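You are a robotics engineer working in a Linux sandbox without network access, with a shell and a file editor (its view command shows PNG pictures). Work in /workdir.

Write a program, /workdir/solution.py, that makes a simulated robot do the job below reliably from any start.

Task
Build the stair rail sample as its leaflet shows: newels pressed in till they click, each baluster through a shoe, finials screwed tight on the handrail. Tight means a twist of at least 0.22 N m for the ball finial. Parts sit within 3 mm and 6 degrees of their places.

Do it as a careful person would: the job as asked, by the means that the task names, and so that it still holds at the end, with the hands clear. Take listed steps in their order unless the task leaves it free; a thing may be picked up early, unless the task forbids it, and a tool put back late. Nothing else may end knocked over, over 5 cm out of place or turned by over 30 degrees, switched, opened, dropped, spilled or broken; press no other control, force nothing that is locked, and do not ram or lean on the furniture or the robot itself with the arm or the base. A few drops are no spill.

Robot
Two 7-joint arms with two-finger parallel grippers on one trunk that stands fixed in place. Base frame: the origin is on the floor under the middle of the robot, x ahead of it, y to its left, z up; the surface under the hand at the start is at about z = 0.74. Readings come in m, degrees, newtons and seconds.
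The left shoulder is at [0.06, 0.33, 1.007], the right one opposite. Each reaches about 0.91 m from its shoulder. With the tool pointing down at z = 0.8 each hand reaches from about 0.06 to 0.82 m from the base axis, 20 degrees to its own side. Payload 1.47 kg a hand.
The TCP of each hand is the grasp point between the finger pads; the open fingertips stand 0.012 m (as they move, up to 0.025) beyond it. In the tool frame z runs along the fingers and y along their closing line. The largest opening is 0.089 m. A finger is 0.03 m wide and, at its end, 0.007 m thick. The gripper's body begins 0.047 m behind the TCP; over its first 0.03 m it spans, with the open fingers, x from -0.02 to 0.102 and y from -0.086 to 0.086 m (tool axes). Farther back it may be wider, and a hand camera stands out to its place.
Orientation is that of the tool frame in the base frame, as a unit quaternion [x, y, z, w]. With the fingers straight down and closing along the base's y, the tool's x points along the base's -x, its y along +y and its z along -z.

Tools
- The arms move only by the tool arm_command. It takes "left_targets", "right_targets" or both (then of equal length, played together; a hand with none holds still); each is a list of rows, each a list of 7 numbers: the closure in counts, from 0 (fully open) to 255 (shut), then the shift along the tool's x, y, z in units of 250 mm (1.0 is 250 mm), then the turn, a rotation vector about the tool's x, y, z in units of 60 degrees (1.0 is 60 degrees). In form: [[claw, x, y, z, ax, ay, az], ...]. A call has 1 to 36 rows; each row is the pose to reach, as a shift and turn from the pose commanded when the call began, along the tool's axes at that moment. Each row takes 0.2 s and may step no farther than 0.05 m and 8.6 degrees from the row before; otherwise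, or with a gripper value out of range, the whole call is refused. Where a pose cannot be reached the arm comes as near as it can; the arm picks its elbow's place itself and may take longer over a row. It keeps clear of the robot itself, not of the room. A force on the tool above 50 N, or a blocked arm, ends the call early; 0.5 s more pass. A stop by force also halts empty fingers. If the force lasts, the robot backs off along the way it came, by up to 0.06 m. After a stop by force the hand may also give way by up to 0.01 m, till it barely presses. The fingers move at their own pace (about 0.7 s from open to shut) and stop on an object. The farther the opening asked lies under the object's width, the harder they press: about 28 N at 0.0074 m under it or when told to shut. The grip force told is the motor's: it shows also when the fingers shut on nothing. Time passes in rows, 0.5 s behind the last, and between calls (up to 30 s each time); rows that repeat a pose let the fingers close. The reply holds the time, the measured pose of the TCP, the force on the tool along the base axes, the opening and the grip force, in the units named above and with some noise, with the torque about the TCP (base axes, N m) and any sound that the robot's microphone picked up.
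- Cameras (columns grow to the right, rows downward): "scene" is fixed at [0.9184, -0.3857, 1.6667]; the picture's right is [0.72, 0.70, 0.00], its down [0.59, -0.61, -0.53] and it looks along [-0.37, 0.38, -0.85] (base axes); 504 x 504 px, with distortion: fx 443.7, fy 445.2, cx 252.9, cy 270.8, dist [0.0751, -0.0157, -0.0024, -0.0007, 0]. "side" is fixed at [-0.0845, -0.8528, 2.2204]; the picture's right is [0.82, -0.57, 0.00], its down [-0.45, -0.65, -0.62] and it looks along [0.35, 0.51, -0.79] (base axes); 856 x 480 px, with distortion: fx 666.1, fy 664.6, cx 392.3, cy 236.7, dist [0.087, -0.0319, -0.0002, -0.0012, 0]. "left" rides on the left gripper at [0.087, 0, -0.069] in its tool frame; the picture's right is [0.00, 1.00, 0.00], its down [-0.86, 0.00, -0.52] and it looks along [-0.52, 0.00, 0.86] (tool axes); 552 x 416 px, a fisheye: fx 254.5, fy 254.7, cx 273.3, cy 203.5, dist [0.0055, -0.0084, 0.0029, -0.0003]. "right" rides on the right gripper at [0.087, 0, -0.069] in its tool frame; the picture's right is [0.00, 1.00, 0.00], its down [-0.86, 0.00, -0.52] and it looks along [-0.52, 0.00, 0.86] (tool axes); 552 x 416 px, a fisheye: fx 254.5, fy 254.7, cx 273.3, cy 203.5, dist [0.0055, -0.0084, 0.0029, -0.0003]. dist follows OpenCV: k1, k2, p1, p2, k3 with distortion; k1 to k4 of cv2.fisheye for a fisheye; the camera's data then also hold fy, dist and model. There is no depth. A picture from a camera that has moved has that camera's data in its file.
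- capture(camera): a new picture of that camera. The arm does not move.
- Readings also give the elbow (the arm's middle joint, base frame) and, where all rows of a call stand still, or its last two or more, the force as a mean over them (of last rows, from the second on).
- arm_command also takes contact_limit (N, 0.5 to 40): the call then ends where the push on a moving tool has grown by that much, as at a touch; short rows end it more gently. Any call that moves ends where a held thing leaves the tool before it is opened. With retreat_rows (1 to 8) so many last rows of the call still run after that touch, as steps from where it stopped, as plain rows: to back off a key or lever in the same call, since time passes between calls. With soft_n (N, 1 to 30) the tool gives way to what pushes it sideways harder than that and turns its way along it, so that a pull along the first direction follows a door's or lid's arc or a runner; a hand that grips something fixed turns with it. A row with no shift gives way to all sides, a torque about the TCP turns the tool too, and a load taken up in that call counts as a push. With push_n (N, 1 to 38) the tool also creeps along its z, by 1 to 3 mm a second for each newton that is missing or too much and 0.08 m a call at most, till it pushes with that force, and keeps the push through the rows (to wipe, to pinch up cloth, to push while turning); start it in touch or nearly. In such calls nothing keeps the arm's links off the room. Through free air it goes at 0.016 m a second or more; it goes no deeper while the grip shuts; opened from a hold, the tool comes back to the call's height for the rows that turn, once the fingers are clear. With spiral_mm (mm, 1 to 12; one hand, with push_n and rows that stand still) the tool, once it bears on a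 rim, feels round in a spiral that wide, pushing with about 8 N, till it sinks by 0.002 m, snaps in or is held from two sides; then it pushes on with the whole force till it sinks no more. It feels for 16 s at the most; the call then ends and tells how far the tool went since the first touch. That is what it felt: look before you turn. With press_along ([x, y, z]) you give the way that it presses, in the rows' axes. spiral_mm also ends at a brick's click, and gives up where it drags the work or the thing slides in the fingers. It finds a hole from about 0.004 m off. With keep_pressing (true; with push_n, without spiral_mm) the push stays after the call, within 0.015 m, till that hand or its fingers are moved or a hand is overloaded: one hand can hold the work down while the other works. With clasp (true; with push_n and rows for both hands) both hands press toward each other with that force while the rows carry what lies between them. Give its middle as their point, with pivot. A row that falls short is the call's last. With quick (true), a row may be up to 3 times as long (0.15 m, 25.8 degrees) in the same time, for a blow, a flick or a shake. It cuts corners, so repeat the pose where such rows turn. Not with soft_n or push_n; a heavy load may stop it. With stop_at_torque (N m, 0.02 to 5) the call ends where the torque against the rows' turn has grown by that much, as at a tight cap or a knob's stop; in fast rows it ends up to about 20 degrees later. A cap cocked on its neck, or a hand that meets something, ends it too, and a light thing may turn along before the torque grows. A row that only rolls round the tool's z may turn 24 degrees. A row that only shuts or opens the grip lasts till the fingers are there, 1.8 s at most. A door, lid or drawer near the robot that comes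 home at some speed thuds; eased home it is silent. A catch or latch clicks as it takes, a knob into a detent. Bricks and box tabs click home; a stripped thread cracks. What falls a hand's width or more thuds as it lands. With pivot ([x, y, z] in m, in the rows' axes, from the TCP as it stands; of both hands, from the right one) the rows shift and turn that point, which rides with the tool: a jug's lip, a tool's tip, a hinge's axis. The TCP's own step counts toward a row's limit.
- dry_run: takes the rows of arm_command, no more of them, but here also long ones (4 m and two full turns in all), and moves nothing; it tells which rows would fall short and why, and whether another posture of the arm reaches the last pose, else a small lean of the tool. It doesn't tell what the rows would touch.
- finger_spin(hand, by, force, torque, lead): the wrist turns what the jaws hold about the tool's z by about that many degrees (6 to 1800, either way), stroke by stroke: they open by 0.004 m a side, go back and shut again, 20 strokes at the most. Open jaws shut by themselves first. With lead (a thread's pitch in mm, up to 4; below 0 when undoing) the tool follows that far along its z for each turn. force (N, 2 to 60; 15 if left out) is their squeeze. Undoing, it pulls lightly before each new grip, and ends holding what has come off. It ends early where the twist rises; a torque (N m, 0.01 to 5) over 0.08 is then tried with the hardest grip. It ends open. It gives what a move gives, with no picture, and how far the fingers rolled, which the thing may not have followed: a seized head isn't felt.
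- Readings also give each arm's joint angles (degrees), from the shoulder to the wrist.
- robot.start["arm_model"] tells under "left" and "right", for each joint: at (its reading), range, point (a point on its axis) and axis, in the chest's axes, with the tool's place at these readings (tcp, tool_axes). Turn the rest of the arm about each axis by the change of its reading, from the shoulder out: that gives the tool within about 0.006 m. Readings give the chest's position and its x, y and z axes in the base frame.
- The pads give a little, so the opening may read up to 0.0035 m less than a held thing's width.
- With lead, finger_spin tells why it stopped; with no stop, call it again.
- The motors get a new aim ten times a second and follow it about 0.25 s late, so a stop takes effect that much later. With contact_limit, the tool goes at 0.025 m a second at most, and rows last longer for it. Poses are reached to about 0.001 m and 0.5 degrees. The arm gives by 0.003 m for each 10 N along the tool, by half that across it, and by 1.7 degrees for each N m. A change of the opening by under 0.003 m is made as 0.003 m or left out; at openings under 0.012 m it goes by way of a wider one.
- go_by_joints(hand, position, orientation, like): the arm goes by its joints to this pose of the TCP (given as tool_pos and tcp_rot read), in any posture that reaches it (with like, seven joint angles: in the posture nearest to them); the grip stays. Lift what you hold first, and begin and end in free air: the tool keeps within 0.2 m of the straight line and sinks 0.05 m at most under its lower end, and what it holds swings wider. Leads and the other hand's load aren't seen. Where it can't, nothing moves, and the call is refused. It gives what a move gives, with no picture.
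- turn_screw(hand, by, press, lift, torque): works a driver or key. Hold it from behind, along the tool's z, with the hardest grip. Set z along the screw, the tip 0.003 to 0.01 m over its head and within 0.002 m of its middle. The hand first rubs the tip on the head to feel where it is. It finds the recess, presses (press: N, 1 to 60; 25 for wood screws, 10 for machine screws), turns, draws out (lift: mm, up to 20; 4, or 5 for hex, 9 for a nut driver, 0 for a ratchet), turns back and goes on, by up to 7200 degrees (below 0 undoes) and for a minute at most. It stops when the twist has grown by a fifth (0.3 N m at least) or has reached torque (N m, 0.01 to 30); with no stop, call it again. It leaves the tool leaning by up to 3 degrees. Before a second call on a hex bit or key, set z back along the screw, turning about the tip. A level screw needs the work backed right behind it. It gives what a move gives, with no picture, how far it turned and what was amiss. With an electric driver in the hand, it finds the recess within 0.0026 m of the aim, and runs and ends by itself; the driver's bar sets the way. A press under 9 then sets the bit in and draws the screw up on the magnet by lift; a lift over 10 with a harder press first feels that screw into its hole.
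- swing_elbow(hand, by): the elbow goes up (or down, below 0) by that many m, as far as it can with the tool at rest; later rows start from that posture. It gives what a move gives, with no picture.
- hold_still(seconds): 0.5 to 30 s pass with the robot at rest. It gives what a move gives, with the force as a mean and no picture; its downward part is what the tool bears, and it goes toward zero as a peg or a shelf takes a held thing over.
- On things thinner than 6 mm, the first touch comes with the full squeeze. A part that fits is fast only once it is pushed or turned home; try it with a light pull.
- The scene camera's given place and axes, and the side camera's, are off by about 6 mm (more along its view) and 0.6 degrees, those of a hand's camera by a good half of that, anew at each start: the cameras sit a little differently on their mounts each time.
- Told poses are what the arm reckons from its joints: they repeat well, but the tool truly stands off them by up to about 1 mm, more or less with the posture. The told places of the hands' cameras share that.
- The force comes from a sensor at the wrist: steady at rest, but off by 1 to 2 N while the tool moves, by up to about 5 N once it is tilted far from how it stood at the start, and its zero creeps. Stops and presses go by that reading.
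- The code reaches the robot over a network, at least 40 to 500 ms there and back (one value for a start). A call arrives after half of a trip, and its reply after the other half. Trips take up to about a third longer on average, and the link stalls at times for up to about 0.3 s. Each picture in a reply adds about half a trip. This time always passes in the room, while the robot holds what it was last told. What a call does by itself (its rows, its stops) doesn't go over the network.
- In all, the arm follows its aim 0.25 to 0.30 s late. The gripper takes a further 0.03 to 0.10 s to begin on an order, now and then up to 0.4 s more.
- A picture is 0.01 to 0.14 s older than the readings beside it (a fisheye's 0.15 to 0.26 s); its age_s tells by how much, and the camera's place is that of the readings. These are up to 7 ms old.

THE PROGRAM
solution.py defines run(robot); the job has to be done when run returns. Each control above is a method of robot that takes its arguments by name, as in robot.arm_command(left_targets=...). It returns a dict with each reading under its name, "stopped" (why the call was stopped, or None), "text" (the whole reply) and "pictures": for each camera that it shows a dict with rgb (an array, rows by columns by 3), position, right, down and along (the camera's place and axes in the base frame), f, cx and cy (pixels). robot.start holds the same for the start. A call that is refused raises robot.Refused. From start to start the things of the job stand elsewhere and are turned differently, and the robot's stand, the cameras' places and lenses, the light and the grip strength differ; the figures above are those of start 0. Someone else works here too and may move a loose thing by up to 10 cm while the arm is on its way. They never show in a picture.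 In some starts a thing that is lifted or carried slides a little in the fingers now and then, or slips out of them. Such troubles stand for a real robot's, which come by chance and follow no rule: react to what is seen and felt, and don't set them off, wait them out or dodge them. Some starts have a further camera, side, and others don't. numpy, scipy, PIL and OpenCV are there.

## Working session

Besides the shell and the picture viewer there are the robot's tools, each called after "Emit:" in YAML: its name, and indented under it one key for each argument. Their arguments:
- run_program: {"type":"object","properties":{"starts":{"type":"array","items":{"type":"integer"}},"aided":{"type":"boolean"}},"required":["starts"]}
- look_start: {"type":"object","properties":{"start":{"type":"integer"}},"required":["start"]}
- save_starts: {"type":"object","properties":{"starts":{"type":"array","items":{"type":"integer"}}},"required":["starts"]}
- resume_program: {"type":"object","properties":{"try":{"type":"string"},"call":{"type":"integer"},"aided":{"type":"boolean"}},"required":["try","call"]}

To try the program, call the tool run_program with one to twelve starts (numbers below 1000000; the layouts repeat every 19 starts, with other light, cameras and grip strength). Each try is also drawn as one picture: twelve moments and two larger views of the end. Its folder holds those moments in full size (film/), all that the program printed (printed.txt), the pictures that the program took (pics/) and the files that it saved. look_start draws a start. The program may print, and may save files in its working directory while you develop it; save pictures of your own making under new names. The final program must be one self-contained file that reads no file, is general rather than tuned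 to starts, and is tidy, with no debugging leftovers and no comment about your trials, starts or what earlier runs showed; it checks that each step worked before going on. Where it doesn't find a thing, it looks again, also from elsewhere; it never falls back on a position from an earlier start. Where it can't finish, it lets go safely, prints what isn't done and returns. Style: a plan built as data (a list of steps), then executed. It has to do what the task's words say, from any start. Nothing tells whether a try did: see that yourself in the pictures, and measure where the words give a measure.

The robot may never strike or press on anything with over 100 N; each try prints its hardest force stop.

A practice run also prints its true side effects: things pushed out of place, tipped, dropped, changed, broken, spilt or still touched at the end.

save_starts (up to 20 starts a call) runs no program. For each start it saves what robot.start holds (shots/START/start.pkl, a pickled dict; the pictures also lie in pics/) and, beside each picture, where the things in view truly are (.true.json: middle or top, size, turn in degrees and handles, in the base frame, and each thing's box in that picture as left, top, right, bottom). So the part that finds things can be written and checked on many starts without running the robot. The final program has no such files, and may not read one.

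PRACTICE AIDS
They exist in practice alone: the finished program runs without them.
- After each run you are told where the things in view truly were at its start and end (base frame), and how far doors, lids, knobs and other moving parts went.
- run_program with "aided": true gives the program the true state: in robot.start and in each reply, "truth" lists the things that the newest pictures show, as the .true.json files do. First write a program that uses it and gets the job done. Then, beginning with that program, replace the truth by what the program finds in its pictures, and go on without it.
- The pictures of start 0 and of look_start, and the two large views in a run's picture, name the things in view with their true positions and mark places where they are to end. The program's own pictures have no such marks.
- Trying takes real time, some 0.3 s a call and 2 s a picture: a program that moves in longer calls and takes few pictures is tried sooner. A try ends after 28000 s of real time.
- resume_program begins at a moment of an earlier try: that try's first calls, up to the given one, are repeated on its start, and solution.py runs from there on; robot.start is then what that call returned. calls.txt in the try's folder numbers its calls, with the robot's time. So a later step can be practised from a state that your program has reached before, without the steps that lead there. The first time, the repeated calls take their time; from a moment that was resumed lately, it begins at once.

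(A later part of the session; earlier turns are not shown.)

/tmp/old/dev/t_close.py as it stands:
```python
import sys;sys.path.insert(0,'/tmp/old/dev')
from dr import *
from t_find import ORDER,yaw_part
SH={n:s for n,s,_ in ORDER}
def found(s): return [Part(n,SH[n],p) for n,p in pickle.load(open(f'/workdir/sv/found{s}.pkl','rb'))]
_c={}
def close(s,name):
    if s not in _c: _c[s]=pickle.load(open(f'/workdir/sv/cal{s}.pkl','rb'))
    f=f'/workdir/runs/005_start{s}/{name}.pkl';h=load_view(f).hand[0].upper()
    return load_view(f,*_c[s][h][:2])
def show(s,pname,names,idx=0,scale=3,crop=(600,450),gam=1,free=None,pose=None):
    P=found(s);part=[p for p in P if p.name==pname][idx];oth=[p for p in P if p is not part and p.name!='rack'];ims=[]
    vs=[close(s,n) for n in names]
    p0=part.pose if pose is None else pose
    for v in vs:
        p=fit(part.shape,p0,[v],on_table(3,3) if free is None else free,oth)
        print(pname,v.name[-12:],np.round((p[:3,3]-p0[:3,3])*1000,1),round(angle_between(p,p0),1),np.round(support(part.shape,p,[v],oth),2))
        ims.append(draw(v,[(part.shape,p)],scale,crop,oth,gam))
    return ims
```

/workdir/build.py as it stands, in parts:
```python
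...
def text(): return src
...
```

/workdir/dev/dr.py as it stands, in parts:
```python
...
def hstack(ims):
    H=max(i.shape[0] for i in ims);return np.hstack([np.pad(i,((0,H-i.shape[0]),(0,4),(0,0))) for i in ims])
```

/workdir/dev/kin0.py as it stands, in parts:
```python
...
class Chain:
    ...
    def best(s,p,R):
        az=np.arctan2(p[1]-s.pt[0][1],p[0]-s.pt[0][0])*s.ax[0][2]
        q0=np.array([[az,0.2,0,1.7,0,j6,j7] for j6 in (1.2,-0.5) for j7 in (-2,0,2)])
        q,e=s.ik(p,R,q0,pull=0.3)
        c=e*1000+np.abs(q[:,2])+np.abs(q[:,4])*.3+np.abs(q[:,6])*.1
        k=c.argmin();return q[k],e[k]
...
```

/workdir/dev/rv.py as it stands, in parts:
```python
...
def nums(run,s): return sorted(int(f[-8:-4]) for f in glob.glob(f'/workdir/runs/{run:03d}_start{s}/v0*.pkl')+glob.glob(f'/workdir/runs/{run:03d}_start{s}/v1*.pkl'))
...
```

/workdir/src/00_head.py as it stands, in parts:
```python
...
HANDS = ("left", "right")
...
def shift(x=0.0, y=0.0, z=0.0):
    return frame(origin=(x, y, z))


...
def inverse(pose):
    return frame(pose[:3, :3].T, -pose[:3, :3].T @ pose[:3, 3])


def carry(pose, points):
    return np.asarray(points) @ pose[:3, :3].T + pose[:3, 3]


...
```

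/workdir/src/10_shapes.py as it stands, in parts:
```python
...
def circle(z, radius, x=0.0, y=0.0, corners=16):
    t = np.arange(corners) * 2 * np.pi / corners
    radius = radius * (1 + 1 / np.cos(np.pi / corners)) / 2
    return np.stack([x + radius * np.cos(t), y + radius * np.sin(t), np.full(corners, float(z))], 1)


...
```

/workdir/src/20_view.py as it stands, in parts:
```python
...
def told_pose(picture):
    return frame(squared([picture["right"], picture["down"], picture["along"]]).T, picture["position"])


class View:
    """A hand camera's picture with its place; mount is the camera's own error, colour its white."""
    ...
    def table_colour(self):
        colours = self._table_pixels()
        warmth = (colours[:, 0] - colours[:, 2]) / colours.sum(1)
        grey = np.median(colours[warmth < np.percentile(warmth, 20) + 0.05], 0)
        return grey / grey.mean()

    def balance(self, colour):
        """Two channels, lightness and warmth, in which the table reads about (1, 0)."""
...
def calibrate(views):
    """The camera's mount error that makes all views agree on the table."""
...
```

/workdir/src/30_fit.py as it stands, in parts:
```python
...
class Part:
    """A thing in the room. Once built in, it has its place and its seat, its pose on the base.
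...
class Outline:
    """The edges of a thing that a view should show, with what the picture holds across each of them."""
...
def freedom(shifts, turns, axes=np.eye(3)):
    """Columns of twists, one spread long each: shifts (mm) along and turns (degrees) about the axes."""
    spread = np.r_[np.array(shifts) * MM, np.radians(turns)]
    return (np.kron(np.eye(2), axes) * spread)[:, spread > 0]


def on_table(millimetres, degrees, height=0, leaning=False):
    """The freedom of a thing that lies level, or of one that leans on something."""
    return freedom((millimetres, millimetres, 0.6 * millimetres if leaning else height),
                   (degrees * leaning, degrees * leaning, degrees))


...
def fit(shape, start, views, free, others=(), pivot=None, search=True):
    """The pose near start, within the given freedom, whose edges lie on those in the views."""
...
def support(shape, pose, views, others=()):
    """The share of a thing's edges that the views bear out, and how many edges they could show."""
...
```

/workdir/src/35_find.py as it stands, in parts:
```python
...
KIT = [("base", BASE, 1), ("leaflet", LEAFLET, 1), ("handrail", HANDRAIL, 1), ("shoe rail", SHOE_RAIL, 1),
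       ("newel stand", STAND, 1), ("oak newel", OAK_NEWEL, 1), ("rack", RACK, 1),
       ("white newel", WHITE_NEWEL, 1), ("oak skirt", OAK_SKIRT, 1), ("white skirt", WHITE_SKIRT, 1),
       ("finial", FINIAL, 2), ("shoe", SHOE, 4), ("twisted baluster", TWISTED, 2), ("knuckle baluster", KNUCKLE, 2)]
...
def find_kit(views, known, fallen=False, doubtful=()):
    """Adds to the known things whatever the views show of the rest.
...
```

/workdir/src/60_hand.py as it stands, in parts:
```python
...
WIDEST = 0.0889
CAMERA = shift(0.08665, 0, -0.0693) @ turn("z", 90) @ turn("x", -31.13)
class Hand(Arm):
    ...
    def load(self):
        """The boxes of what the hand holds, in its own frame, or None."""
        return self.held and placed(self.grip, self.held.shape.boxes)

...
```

```bash
cd /workdir; cat dev/S.py dev/t_fallen2.py dev/t_slide.py dev/inject_hook.py dev/log_hook.py; cat runs/023_start117/pics/569_left.json; cat src/40_chain.py | head -40
```

```text
# from S import * : everything in src, plus loaders for saved data
import glob,pickle,time,sys,os
for _f in sorted(glob.glob('/workdir/src/*.py')): exec(compile(open(_f).read(),_f,'exec'))
np.set_printoptions(suppress=True,linewidth=200,precision=4)
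def load_view(f,mount=np.eye(4),colour=None):
    d=pickle.load(open(f,'rb')); o=np.array(d['pic']['position'])
    h=min(HANDS,key=lambda h:np.linalg.norm(o-d['cmd'][h][0]))
    v=View(d['pic'],frame(d['cmd'][h][1],d['cmd'][h][0]),d['last'][h+'_grip_width'],mount,colour); v.hand=h; v.name=f
    return v
def survey(s,fresh=False):
    f=f'/workdir/sv/cal{s}.pkl'; out=[]
    cal=pickle.load(open(f,'rb')) if os.path.exists(f) and not fresh else {}
    for h in 'LR':
        vs=[load_view(f'/workdir/sv/{s}/{h}{k}.pkl',*cal.get(h,(np.eye(4),None))[:2]) for k in range(8)]
        if h not in cal:
            col=np.median([v.table_colour() for v in vs],0)
            for v in vs: v.balance(col)
            m=calibrate(vs); cal[h]=(m,col,0)
            pickle.dump(cal,open(f,'wb'))
        out+=vs
    return out,cal
import sys;sys.path.insert(0,'/workdir/dev')
from t_fallen import *
_rs=Workshop.roomiest_step;ST=[]
Workshop.roomiest_step=lambda s,p:ST.append(_rs(s,p)) or ST[-1]
def attempt2(s,q):
    tag=f"{s} {q.name} t{np.degrees(np.arccos(np.clip(q.pose[2,2],-1,1))):.0f} {(q.middle*1000).round().astype(int)-(0,0,740)}"
    r,shop,place=staged(s,q);OUT.clear();t=time.time()
    for k in range(3):
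        try: shop.build_in(place);res='ok';break
        except Trouble as e:
            res=f'FAIL {e}';dragged=any(np.linalg.norm(h.tool[:2,3]-q.middle[:2])<0.05 for h in shop.hands);OUT.append(f'drag {dragged} {(ST[-1]*1000).round()}')
            if dragged: q.pose=shift(*ST[-1]*0.8)@q.pose
    print(tag,res,*OUT,'slack' if shop.slack else '',f'{time.time()-t:.0f}s',flush=True)
for a in sys.argv[1:]:
    s,name,tilt=a.split(':');name=name.replace('_',' ')
    for q in [q for q in cases(int(s)) if q.name==name and (not tilt or abs(np.degrees(np.arccos(np.clip(q.pose[2,2],-1,1)))-int(tilt))<3)][:1]: attempt2(int(s),q)
import sys,glob,pickle,collections,types;sys.path.insert(0,'/workdir/dev')
from t_close import *
def loadv(f):
    d=pickle.load(open(f,'rb'));pic=dict(d['pic']);pic['rgb']=cv2.imdecode(pic['rgb'],1)
    v=View(pic,d['tool'],d['opening'],d['mount'],d['colour']);P=[]
    for name,pose,seat,held in d['parts']:
        p=Part(name,SH[name],pose);p.seat=seat;p.held=held;P.append(p)
    return d,v,P
if __name__=='__main__':
  D=collections.defaultdict(list)
  for s in sys.argv[1:]:
   for f in sorted(glob.glob(f'/workdir/runs/015_start{s}/v*.pkl')):
    d=pickle.load(open(f,'rb'))
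    if not any(h and 'baluster' not in n for n,_,_,h in d['parts']): continue
    d,v,P=loadv(f);part=[p for p in P if p.held][0];p0=part.pose
    shop=Workshop.__new__(Workshop);shop.parts=P;out=[]
    for up in (0,0.008,0.014) if 'newel' in part.name or part.name=='handrail' else (0,0.006):
        hand=types.SimpleNamespace(held=part,tool=v.tool,grip=inverse(v.tool)@shift(z=up)@p0)
        hint=shop.measure_grip(hand,v);e=(part.pose[:3,3]-p0[:3,3])*1000
        D[part.name,up].append(np.linalg.norm(e))
  for k in sorted(D): print(k,np.sort(D[k]).round(1))
# dev only: lets parts fall on purpose during a whole build, to try the recoveries
_BASES={0: [0.557, 0.087], 1: [0.551, 0.058], 2: [0.564, -0.032], 3: [0.503, 0.081], 4: [0.518, -0.021], 5: [0.464, -0.095], 6: [0.448, 0.057], 7: [0.516, -0.02], 8: [0.579, 0.03], 9: [0.504, 0.094], 10: [0.51, 0.005], 11: [0.436, 0.091], 12: [0.58, 0.142], 13: [0.577, 0.083], 14: [0.471, -0.027], 15: [0.465, -0.003], 16: [0.528, -0.033], 17: [0.476, 0.039], 18: [0.473, 0.07]}
# (name, which take of that name, raise mm, tilt, roll) or (name, 'crowd')
_CASES={12:[('shoe',1,20,80,0),('twisted baluster',0,40,0,50)],13:[('shoe rail','crowd'),('handrail',0,25,0,65)],14:[('shoe rail',0,25,0,65),('white skirt',0,120,60,0)],
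 15:[('handrail','crowd'),('shoe',2,150,40,0)],16:[('knuckle baluster',1,40,0,50),('oak newel',0,80,30,0)],17:[('shoe',0,100,70,0),('finial',3,100,0,0)],18:[('handrail',0,25,0,-65),('shoe',3,60,80,0)],
 0:[('twisted baluster',1,40,40,0),('white newel',0,100,0,30)],1:[('oak skirt','crowd'),('shoe',1,200,0,40)],2:[('finial',0,120,0,0),('knuckle baluster',0,100,0,0)],
 3:[('shoe','crowd'),('oak skirt',0,100,0,60)],4:[('shoe rail',0,150,0,-50),('finial',2,40,0,0)]}
_N=Counter();_TODO=[]
_take0=Workshop.take
def _take1(s,hand,part,visit):
    _take0(s,hand,part,visit);k=_N[part.name];_N[part.name]+=1
    for case in [c for c in _TODO if c[:2]==(part.name,k)]:
        _TODO.remove(case);_,_,up,tilt,roll=case;room=s.room_for(hand);best=None
        for share,extra,sign in itertools.product((1,0.8,0.5,0),(0,0.02,0.05),(1,-1)):
            a=shift(z=up*MM+extra)@hand.aim;b=a@turn('y',tilt*share*sign)@turn('x',roll*share*sign)
            poses=line(hand.aim,a)+line(a,b)+line(b,shift(z=0.03)@b);path=hand.chain.follow(hand.joints,poses)
            if path is not None and hand.clearance(path,hand.opening,room,hand.load)>0.003: best=a,b;break
        if not best: log('INJECT impossible',case);return
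        hand.move(best[0]);hand.move(best[1]);hand.held=None;hand.open_to(min(WIDEST,visit.width+0.025));hand.wait(1.5);hand.move(shift(z=0.03)@hand.aim)
        hand.robot.capture(camera='scene');log('INJECT',case,share,*[(t['centre'],t['tilt']) for t in _S['truth'] or [] if t['name'].split()[-1]==part.name.split()[-1]])
        raise Lost(part,'was let fall')
Workshop.take=_take1
_build0=Workshop.build_in
def _build1(s,place):
    if (place.name,'crowd') in _TODO:
        _TODO.remove((place.name,'crowd'));part=s.loose_for(place,s.parts)[0]
        fixed=[p for p in s.parts if p.shape in (BASE,RACK,STAND)];room=joined(placed(p.pose,p.shape.boxes) for p in fixed)
        steps=[carry(turn('z',yaw),(d,0,0)) for d in np.arange(0.005,0.16,0.002) for yaw in range(0,360,10)]
        step=next((v for v in steps if gaps(*placed(shift(*v)@part.pose,part.shape.boxes),room).min()<0.001),None)
        if step is not None:
            s.roomiest_step=lambda p:step*1.1;s.drag(part);del s.roomiest_step;log('INJECT crowd',part.name,step*1000);raise Lost(part,'was crowded')
    _build0(s,place)
Workshop.build_in=_build1
_trace(Workshop,'drag')
_run1=_run
def _run(robot):
    b=[t for t in robot.start['truth'] if 'base' in t['name']][0]['centre'][:2]
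    _TODO[:]=_CASES.get(min(_BASES,key=lambda k:np.linalg.norm(np.array(_BASES[k])-b)),[]);log('CASES',_TODO);_run1(robot)
# dev only: logs every call, fit and picture
import pickle,time,traceback,re
_LOG=open('log.txt','w');_S={'n':0,'t':0,'truth':None,'shop':None}
np.set_printoptions(suppress=True,linewidth=200,precision=2)
def log(*a): print(f"[{_S['n']} {_S['t']:.0f}s]",*a,file=_LOG,flush=True)
class _Robot:
    def __init__(s,r): s._r=r; s.start=r.start; s.Refused=r.Refused; s.pics=0
    def __getattr__(s,name):
        f=getattr(s._r,name)
        def call(**kw):
            try: r=f(**kw)
            except s.Refused as e: log('REFUSED',name,e); raise
            _S['n']+=1; _S['t']=r.get('time_s',_S['t'])
            if name=='capture':
                s.pics+=1; _S['pic']=r['pictures'][kw['camera']]; _S['truth']=r.get('truth'); return r
            if name=='hold_still' and kw['seconds']<=0.5: return r
            h=kw.get('hand') or ('left' if 'left_targets' in kw else 'right')
            opt={k:v for k,v in kw.items() if k not in('hand','left_targets','right_targets','position','orientation','like','press_along')}
            extra=[l for l in r['text'].splitlines() if not re.match(r'(time_s|left_|right_|chest|truth)',l)]
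            if name=='dry_run': log(name,r['text']); return r
            rows=kw.get(h+'_targets')
            info=f"{len(rows)}r c{rows[-1][0]:.0f} d{np.array(rows[-1][1:4])*250} a{np.linalg.norm(rows[-1][4:])*60:.1f}" if rows else ''
            if name=='go_by_joints': info=f"dJ{np.abs(np.array(r[h+'_joint angles'])-kw['like']).max():.0f} J{np.round(r[h+'_joint angles']).astype(int)}"
            log(name[:3],h[0],info,opt or '','p',np.array(r[h+'_tool_pos'])*1000,'F',r[h+'_force'],'M',r[h+'_wrist_torque'],'w',r[h+'_grip_width'],'STOP '+str(r['stopped']) if r['stopped'] else '',*extra)
            return r
        return call
_look=Hand.look
def _look2(self):
    v=_look(self);shop=_S['shop'];v.n=_S['n']
    pic={k:x for k,x in _S['pic'].items()}
    pic['rgb']=cv2.imencode('.png',np.asarray(pic['rgb'],np.uint8))[1]
    pickle.dump(dict(pic=pic,hand=self.name,tool=self.tool,opening=self.opening,mount=self.mount,colour=self.colour,truth=_S['truth'],joints=[h.joints for h in shop.hands],
        parts=[(p.name,p.pose,p.seat,p is self.held) for p in shop.parts]),open(f"v{_S['n']:04d}.pkl",'wb'))
    log('look',self.name[0]);return v
Hand.look=_look2
def _planned(name):
    f=getattr(Workshop,name)
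    def g(s,place):
        t=time.process_time();m=f(s,place);L=lambda T:int(round(np.degrees(lean_of(T))*np.sign(T[2,0]+1e-9)))
        log('####',name,place.name,place.x,*([m.part.name,m.arm.name,'lean',L(m.take.tool),L(m.leave.tool),f'askew {m.take.askew} w {m.take.width*1000:.0f}/{m.take.opening*1000:.0f} cost {m.cost:.1f} from',m.part.pose[:3,3]*1000,'to',m.leave.pose[:3,3]*1000] if m else ['NONE']),f'{time.process_time()-t:.0f}s');return m
    setattr(Workshop,name,g)
_planned('direct_move');_planned('detour')
def _truth(part,pose):
    T=[t for t in _S['truth'] or [] if part.name.split()[-1] in t['name'].split()[-1:]]
    if not T: return ''
    m=carry(pose,part.shape.middle);t=min(T,key=lambda t:np.linalg.norm(m-t['centre']))
    yaw=np.degrees(np.arctan2(pose[1,0],pose[0,0]))
    return f"vs truth {(m-t['centre'])*1000} yaw {(yaw-t['yaw']+45)%90-45:.1f} tilt {np.degrees(np.arccos(np.clip(pose[2,2],-1,1))):.1f}/{t['tilt']}"
_refit=Workshop.refit
def _refit2(self,part,views,free,*a,**k):
    before=part.pose;pose,share,edges=_refit(self,part,views,free,*a,**k)
    log('   fit',part.name,'moved',(carry(pose,part.shape.middle)-carry(before,part.shape.middle))*1000,f'{angle_between(pose,before):.1f}deg share {share:.2f}/{edges:.0f}',_truth(part,pose))
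    return pose,share,edges
Workshop.refit=_refit2
def _trace(cls,name):
    f=getattr(cls,name)
    def g(self,*a,**k):
        log('==',name,*[getattr(x,'name',x) for x in a if isinstance(x,(str,Part,Hand,Trouble,Place))]);t=time.process_time()
        try: return f(self,*a,**k)
        except Trouble as e: log('TROUBLE in',name,e); raise
    setattr(cls,name,g)
for _n in TRACE if 'TRACE' in globals() else ('build_in','take','put_down','lower','press','screw','search_for','inspect','clear_hands'):
    if hasattr(Workshop,_n): _trace(Workshop,_n)
_init=Workshop.__init__
def _init2(self,robot): _init(self,robot); _S['shop']=self
Workshop.__init__=_init2
_run=run
def run(robot):
    try: _run(_Robot(robot))
    except Exception as e: log(traceback.format_exc()); print('EXC',repr(e))
    log('end cpu',time.process_time())
{"position": [0.6352, 0.2517, 0.9714], "right": [-0.0037, -0.9997, -0.0257], "down": [-0.4131, -0.0218, 0.9104], "along": [-0.9107, 0.014, -0.4129], "f": 254.5, "cx": 273.3, "cy": 203.5, "fy": 254.7, "dist": [0.0055, -0.0084, 0.0029, -0.0003], "model": "fisheye", "age_s": 0.197}
# ---------------------------------------------------------------- kinematics

class Chain:
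    """One arm's joints. All methods work on many postures (rows of radians) at once."""
    EASY = np.radians([[-165, 165], [-100, 105], [-150, 150], [36, 147], [-150, 150], [-82, 150], [-163, 163]])
    GIRTH = 0.046

    def __init__(self, model, chest):
        self.at, self.limits = np.radians(model["at"]), np.radians(model["range"])
        self.points, self.axes = np.array(model["point"]) + chest, unit(model["axis"])
        self.tool = frame(squared(model["tool_axes"]).T, np.array(model["tcp"]) + chest)
        self.skews = np.array([np.cross(np.eye(3), axis) for axis in self.axes])
        self.shoulder = self.points[0]

    def forward(self, joints):
        """The tool's poses, and a point on and the direction of each joint's axis."""
        angles = np.atleast_2d(joints) - self.at
        turned_by, moved_by = np.tile(np.eye(3), (len(angles), 1, 1)), np.zeros((len(angles), 3))
        points, axes = [], []
        for point, axis, skew, angle in zip(self.points, self.axes, self.skews, angles.T[..., None, None]):
            points.append(turned_by @ point + moved_by)
            axes.append(turned_by @ axis)
            turned_by = turned_by @ (np.eye(3) + np.sin(angle) * skew + (1 - np.cos(angle)) * (skew @ skew))
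            moved_by = points[-1] - turned_by @ point
        poses = np.tile(np.eye(4), (len(angles), 1, 1))
        poses[:, :3, :3], poses[:, :3, 3] = turned_by, moved_by
        return poses @ self.tool, np.stack(points, 1), np.stack(axes, 1)

    def solve(self, poses, seeds, steps=12, upright=0.0, limits=None):
        """Postures near the seeds for the poses, and which arrive. upright draws the elbow up on the way."""
        joints, limits = np.array(np.atleast_2d(seeds), float), self.limits if limits is None else limits
        for step in range(steps + 1):
            tools, points, axes = self.forward(joints)
            twist = Rotation.from_matrix(poses[..., :3, :3] @ tools[:, :3, :3].transpose(0, 2, 1)).as_rotvec()
            error = np.c_[poses[..., :3, 3] - tools[:, :3, 3], 0.25 * twist]
            size = np.linalg.norm(error, axis=1, keepdims=True)
            if step == steps or (size.max() < 1e-4 and not upright):
                return joints, size[:, 0] < 0.001
            rates = np.concatenate([np.cross(axes, tools[:, None, :3, 3] - points), 0.25 * axes], 2)
```

```bash
cd /workdir; python3 - <<'E'
from PIL import Image, ImageDraw
import glob
names=['554_left','559_left','564_left','569_left','730_left','738_left','741_left','744_left','748_left','751_left','754_left','757_left']
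W=Image.new('RGB',(552*4,416*3))
for i,n in enumerate(names):
    im=Image.open(f'runs/023_start117/pics/{n}.png').convert('RGB'); ImageDraw.Draw(im).text((5,5),n,fill=(255,255,0))
    W.paste(im,((i%4)*552,(i//4)*416))
W.save('v/s117.png')
E
```

```text
(no output)
```

View /workdir/v/s117.png

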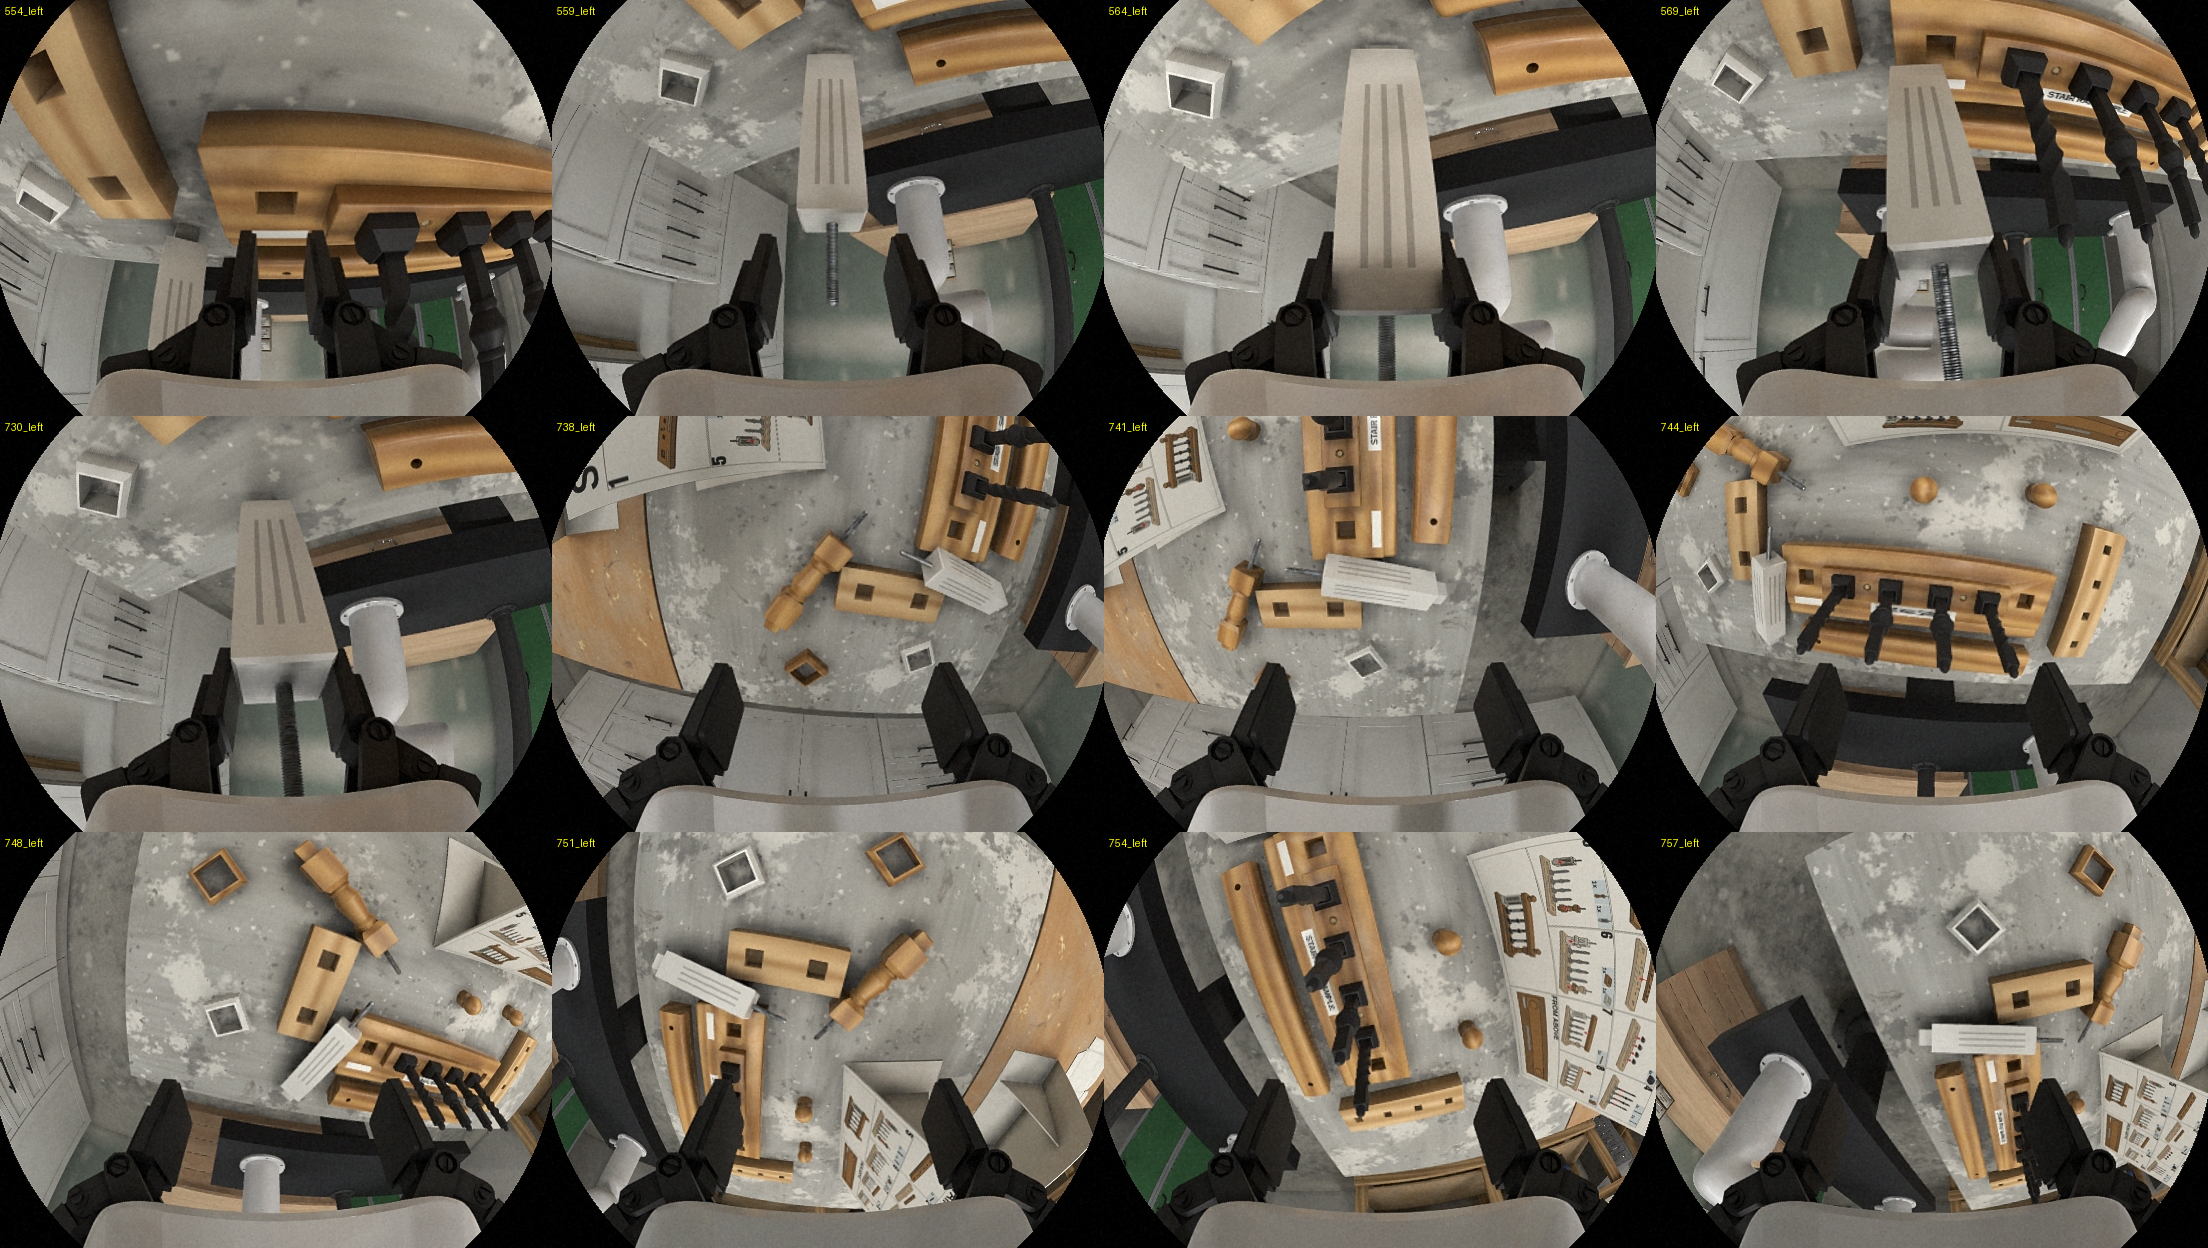

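```bash
cd /workdir; export OMP_NUM_THREADS=1 OPENBLAS_NUM_THREADS=1; for r in 015 016 017 018 019 020 021 022; do echo $r $(ls runs/${r}_start*/v*.pkl 2>/dev/null | wc -l); done; cat dev/t_close.py; cat > dev/pv.py <<'E'
import sys,json;sys.path.insert(0,'/workdir/dev')
from S import *
from PIL import Image
SH={n:s for n,s,_ in KIT}
class Run:
    def __init__(s,name):
        s.dir=f'/workdir/runs/{name}/pics/';s.files=sorted(f for f in glob.glob(s.dir+'*.png') if not f.split('/')[-1].startswith('000'))
        s.nums={int(f.split('/')[-1].split('_')[0]):f for f in s.files};s.cal={}
        c=f'/workdir/runs/{name}/cal.pkl'
        if os.path.exists(c): s.cal=pickle.load(open(c,'rb'));return
        order=sorted(s.nums);k=0
        for h in HANDS:
            ns=[]
            while h in s.nums[order[k]]: ns.append(order[k]);k+=1
            vs=[s.view(n) for n in ns[:8]];col=np.median([v.table_colour() for v in vs],0)
            for v in vs: v.balance(col)
            s.cal[h]=(calibrate(vs),col,ns[:8])
        pickle.dump(s.cal,open(c,'wb'))
    def view(s,n,opening=WIDEST):
        f=s.nums[n];pic=json.load(open(f[:-3]+'json'));pic['rgb']=np.array(Image.open(f).convert('RGB'))
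        h='left' if 'left' in f else 'right'
        return View(pic,told_pose(pic)@inverse(CAMERA),opening,*s.cal.get(h,(np.eye(4),None))[:2])
    def views(s,a,b): return [s.view(n) for n in sorted(s.nums) if a<=n<=b]
def draw(view,parts,colours=((255,0,0),(0,255,0),(0,128,255),(255,0,255)),k=2):
    im=cv2.resize(view.rgb.astype(np.uint8),None,fx=k,fy=k,interpolation=cv2.INTER_CUBIC)
    for (shape,pose),c in zip(parts,itertools.cycle(colours)):
        o=Outline(shape,pose,view,[],3)
        for p in o.pixels: cv2.circle(im,tuple((p*k+(k-1)/2).round().astype(int).tolist()),1,c,-1)
    return im
E
cat > dev/x20.py <<'E'
from pv import *
R=Run('023_start117');parts=[];t=time.time()
find_kit(R.views(1,64),parts);print(time.time()-t,len(parts))
for p in parts: print(p.name,p.middle*1000)
pickle.dump([(p.name,p.pose) for p in parts],open('/workdir/runs/023_start117/first.pkl','wb'))
E
cd dev; python3 x20.py
```

```text
015 1299
016 1975
017 119
018 1385
019 1467
020 1385
021 61
022 0
import sys;sys.path.insert(0,'/workdir/dev')
from dr import *
from t_find import ORDER,yaw_part
SH={n:s for n,s,_ in ORDER}
def found(s): return [Part(n,SH[n],p) for n,p in pickle.load(open(f'/workdir/sv/found{s}.pkl','rb'))]
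_c={}
def close(s,name):
    if s not in _c: _c[s]=pickle.load(open(f'/workdir/sv/cal{s}.pkl','rb'))
    f=f'/workdir/runs/005_start{s}/{name}.pkl';h=load_view(f).hand[0].upper()
    return load_view(f,*_c[s][h][:2])
def show(s,pname,names,idx=0,scale=3,crop=(600,450),gam=1,free=None,pose=None):
    P=found(s);part=[p for p in P if p.name==pname][idx];oth=[p for p in P if p is not part and p.name!='rack'];ims=[]
    vs=[close(s,n) for n in names]
    p0=part.pose if pose is None else pose
    for v in vs:
        p=fit(part.shape,p0,[v],on_table(3,3) if free is None else free,oth)
        print(pname,v.name[-12:],np.round((p[:3,3]-p0[:3,3])*1000,1),round(angle_between(p,p0),1),np.round(support(part.shape,p,[v],oth),2))
        ims.append(draw(v,[(part.shape,p)],scale,crop,oth,gam))
    return ims
24.103642225265503 20
base [502.5983  81.3266 763.5   ]
leaflet [822.4827   9.4834 873.    ]
handrail [391.9187  70.3577 760.    ]
shoe rail [625.7293  79.0585 747.8   ]
newel stand [575.1524 365.4324 755.    ]
oak newel [705.8213 352.1238 761.    ]
rack [ 532.3968 -208.807   759.    ]
white newel [419.2985 344.8986 856.5   ]
white skirt [499.8479 490.5457 753.    ]
oak skirt [704.4753 545.1438 753.    ]
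finial [589.7764 512.336  757.4732]
finial [410.6135 453.5162 757.4732]
shoe [ 716.4534 -266.8079  751.    ]
shoe [ 475.5755 -306.0884  751.    ]
shoe [ 806.3869 -263.11    751.    ]
shoe [ 650.1491 -107.8056  751.    ]
twisted baluster [ 622.237  -204.4025  842.5   ]
knuckle baluster [ 562.2385 -207.3772  842.5   ]
twisted baluster [ 502.805  -210.1929  842.5   ]
knuckle baluster [ 441.9627 -213.2739  842.5   ]
```

```bash
cd /workdir/dev; export OMP_NUM_THREADS=1 OPENBLAS_NUM_THREADS=1; cat > x21.py <<'E'
from pv import *
R=Run('023_start117');P=[Part(n,SH[n],p) for n,p in pickle.load(open('/workdir/runs/023_start117/first.pkl','rb'))]
part=[p for p in P if p.name=='white newel'][0]
v=R.view(564,0.041);part.pose=fit(part.shape,part.pose,[R.view(559,0.052),v],on_table(2.5,2.5,0.6))
print(support(part.shape,part.pose,[v]));grip=inverse(v.tool)@part.pose;print('tool in part',inverse(grip)[:3]*[1,1,1,1000])
ims=[]
for n in (564,569,730):
    v=R.view(n,0.041);p0=v.tool@grip;axes=v.tool[:3,:3];pivot=carry(v.tool,(0,0,0.01));best=[]
    print(n,'unslid',support(part.shape,p0,[v]))
    for fr in (((4,0.3,4),(0,5,0)),((4,0.7,4),(3,5,3)),((4,1,4),(4,5,4))):
      for sunk in (0,0.012,0.025,0.037):
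        t=time.time();p=fit(part.shape,shift(z=-sunk)@p0,[v],freedom(*fr,axes),[],pivot);s=support(part.shape,p,[v])
        print('  ',fr,sunk,np.round(s,2),'foot',(p-p0)[:3,3]*1000,'top',(carry(p,(0,0,.18))-carry(p0,(0,0,.18)))*1000,'rot',Rotation.from_matrix(p[:3,:3]@p0[:3,:3].T).as_rotvec(degrees=True)@axes,f'{time.time()-t:.2f}s');best.append((s[0],p))
    ims.append(draw(v,[(part.shape,p0),(part.shape,max(best,key=lambda b:b[0])[1])])[:,250:850])
Image.fromarray(np.hstack(ims)).save('/workdir/v/a.png')
E
python3 x21.py
```

```text
(0.5623170328230006, 420.2727775991813)
tool in part [[  0.007   -0.9999  -0.0075   0.0988]
 [ -0.8182  -0.0101   0.5748  -8.1747]
 [ -0.5749   0.0021  -0.8182 170.7164]]
564 unslid (0.5623170328229945, 420.27277759917786)
   ((4, 0.3, 4), (0, 5, 0)) 0 [  0.64 425.24] foot [-0.7771  0.1487  0.1795] top [ 0.3071 -0.4298  0.1753] rot [-0.     -0.3912 -0.    ] 0.02s
   ((4, 0.3, 4), (0, 5, 0)) 0.012 [  0.58 431.64] foot [-4.6643  2.2355 -6.0688] top [ 1.7094 -1.1652 -6.2138] rot [-0.     -2.3002 -0.    ] 0.02s
   ((4, 0.3, 4), (0, 5, 0)) 0.025 [  0.39 445.5 ] foot [ -8.7902   4.531  -19.2054] top [  3.4832  -2.0182 -19.7438] rot [-0.     -4.4326 -0.    ] 0.02s
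   ((4, 0.3, 4), (0, 5, 0)) 0.037 [  0.33 436.05] foot [-20.9101  11.0179 -28.5759] top [  5.9435  -3.3148 -31.1683] rot [ 0.     -9.7359 -0.    ] 0.02s
   ((4, 0.7, 4), (3, 5, 3)) 0 [  0.67 420.1 ] foot [-0.3321  0.6908  0.1189] top [-0.1351 -0.6817  0.1136] rot [ 0.2292 -0.2604 -0.2934] 0.02s
   ((4, 0.7, 4), (3, 5, 3)) 0.012 [  0.58 430.88] foot [-5.1287  2.7713 -7.2559] top [ 1.2905 -1.8039 -7.4286] rot [-0.4074 -2.483  -1.1874] 0.02s
   ((4, 0.7, 4), (3, 5, 3)) 0.025 [  0.39 444.41] foot [ -9.7806   6.1755 -19.5246] top [  4.0553  -1.8071 -20.2348] rot [ 1.0925 -5.0944  1.3987] 0.02s
   ((4, 0.7, 4), (3, 5, 3)) 0.037 [  0.3  443.64] foot [-14.8614   9.5908 -33.2503] top [  5.9849  -2.1793 -34.8494] rot [ 1.6701 -7.6499  2.4009] 0.02s
   ((4, 1, 4), (4, 5, 4)) 0 [  0.67 420.1 ] foot [-0.3573  0.6724  0.1194] top [-0.1427 -0.7119  0.1139] rot [ 0.1803 -0.2667 -0.3645] 0.02s
   ((4, 1, 4), (4, 5, 4)) 0.012 [  0.61 432.45] foot [-3.7345  2.0675 -5.0878] top [ 0.8911 -1.609  -5.1848] rot [-0.4007 -1.8441 -1.1947] 0.02s
   ((4, 1, 4), (4, 5, 4)) 0.025 [  0.38 443.63] foot [-10.5664   6.5821 -19.6984] top [  4.3006  -1.9514 -20.5165] rot [ 1.0704 -5.468   1.3743] 0.02s
   ((4, 1, 4), (4, 5, 4)) 0.037 [  0.29 427.72] foot [-22.5392  12.4192 -31.2384] top [  7.5963  -3.2568 -34.4727] rot [  0.8391 -10.8784   1.7065] 0.02s
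569 unslid (0.06075682846194811, 420.27265629234864)
   ((4, 0.3, 4), (0, 5, 0)) 0 [  0.17 436.45] foot [-19.4966   0.8486   0.9462] top [ 6.8277  0.7929 -0.7023] rot [ 0.     -8.4033 -0.    ] 0.02s
   ((4, 0.3, 4), (0, 5, 0)) 0.012 [  0.14 438.8 ] foot [  5.6523   0.7693 -11.6138] top [ -0.7947   0.7981 -11.7987] rot [-0.      2.0531  0.    ] 0.02s
   ((4, 0.3, 4), (0, 5, 0)) 0.025 [  0.16 451.08] foot [ -4.8709   0.1874 -25.3806] top [  0.8292   0.1669 -25.4094] rot [-0.     -1.8145 -0.    ] 0.02s
   ((4, 0.3, 4), (0, 5, 0)) 0.037 [  0.13 446.05] foot [-11.9373  -0.5288 -37.393 ] top [ -1.1237  -0.5637 -37.6014] rot [ 0.     -3.4433 -0.    ] 0.02s
   ((4, 0.7, 4), (3, 5, 3)) 0 [  0.21 418.69] foot [ 6.0468 13.767  -0.8386] top [-8.0424 -3.2904 -2.8366] rot [ 4.6289  4.4691 -2.9524] 0.02s
   ((4, 0.7, 4), (3, 5, 3)) 0.012 [  0.28 432.14] foot [ -0.8939  15.2035 -12.2398] top [ -7.4913  -2.7166 -13.8293] rot [ 3.7629  2.1688 -4.5687] 0.02s
   ((4, 0.7, 4), (3, 5, 3)) 0.025 [  0.35 453.46] foot [ -5.9879  19.1078 -25.6334] top [ -4.5021  -0.4096 -27.2307] rot [ 5.5746 -0.5402 -2.9048] 0.02s
   ((4, 0.7, 4), (3, 5, 3)) 0.037 [  0.31 454.99] foot [-16.9661  20.8568 -36.0257] top [ -5.6621   1.0177 -37.9121] rot [ 5.9371 -3.7059 -2.489 ] 0.02s
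   ((4, 1, 4), (4, 5, 4)) 0 [  0.22 415.77] foot [ 5.8599 16.3127 -0.2148] top [-8.104  -4.0055 -2.636 ] rot [ 5.9689  4.3798 -2.9211] 0.02s
   ((4, 1, 4), (4, 5, 4)) 0.012 [  0.5  429.85] foot [-24.5652  17.3318  -5.0887] top [ 1.7408 -2.4534 -8.3929] rot [ 6.426  -8.5737 -1.5477] 0.02s
   ((4, 1, 4), (4, 5, 4)) 0.025 [  0.35 453.95] foot [ -8.7605  18.1219 -22.769 ] top [ -4.0721  -0.9065 -24.3201] rot [ 5.1265 -1.5296 -3.264 ] 0.02s
   ((4, 1, 4), (4, 5, 4)) 0.037 [  0.33 455.75] foot [-18.3523  21.623  -35.9494] top [ -5.4892   1.1871 -38.0088] rot [ 6.3635 -4.2369 -2.1738] 0.02s
730 unslid (0.10711629293798738, 420.2727831589916)
   ((4, 0.3, 4), (0, 5, 0)) 0 [  0.13 423.61] foot [13.0068 -7.3415  2.2573] top [-6.8119  3.5715  0.8591] rot [-0.      7.2202 -0.    ] 0.01s
   ((4, 0.3, 4), (0, 5, 0)) 0.012 [  0.15 434.9 ] foot [ 10.6672  -5.9005 -12.8482] top [ -4.6792   2.55   -13.6802] rot [-0.      5.5851  0.    ] 0.01s
   ((4, 0.3, 4), (0, 5, 0)) 0.025 [  0.13 453.46] foot [  0.2189   0.0648 -27.2409] top [ -1.4573   0.9878 -27.2486] rot [-0.      0.6091 -0.    ] 0.01s
   ((4, 0.3, 4), (0, 5, 0)) 0.037 [  0.11 454.39] foot [ -2.9609   2.2777 -34.3668] top [ -1.8889   1.6874 -34.3725] rot [-0.     -0.3896 -0.    ] 0.02s
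   ((4, 0.7, 4), (3, 5, 3)) 0 [  0.28 406.53] foot [-16.942   24.5667   3.4926] top [-2.4785 -2.2598  0.8347] rot [ 5.8858 -8.3378 -0.4357] 0.02s
   ((4, 0.7, 4), (3, 5, 3)) 0.012 [  0.27 441.25] foot [-15.3158  22.7226 -15.4867] top [ -4.6192   0.3409 -17.2526] rot [ 4.274  -6.4809 -1.8483] 0.02s
   ((4, 0.7, 4), (3, 5, 3)) 0.025 [  0.34 445.99] foot [-18.0227  27.7954 -23.2091] top [ -5.2976   2.0111 -25.5766] rot [ 5.7678 -7.6751 -0.6122] 0.02s
   ((4, 0.7, 4), (3, 5, 3)) 0.037 [  0.19 461.75] foot [  7.8745  19.3689 -34.6058] top [ -5.1181   3.4883 -35.8052] rot [8.1509 0.897  0.321 ] 0.02s
   ((4, 1, 4), (4, 5, 4)) 0 [  0.22 408.8 ] foot [-7.276  17.5634  3.0206] top [-6.8006 -0.3828  2.0877] rot [ 4.6138 -2.9403 -1.9795] 0.02s
   ((4, 1, 4), (4, 5, 4)) 0.012 [  0.3  436.46] foot [-18.2613  26.6287 -15.2563] top [ -4.9633   0.9089 -17.6566] rot [ 5.4024 -7.799  -1.004 ] 0.02s
   ((4, 1, 4), (4, 5, 4)) 0.025 [  0.32 447.02] foot [-14.2478  26.8588 -24.1681] top [ -5.5099   2.2745 -26.1212] rot [ 6.2605 -6.3981 -0.4009] 0.02s
   ((4, 1, 4), (4, 5, 4)) 0.037 [  0.19 454.45] foot [  8.799   23.8415 -34.1338] top [ -4.6514   3.8914 -35.7832] rot [11.204   0.0976  2.572 ] 0.02s
```

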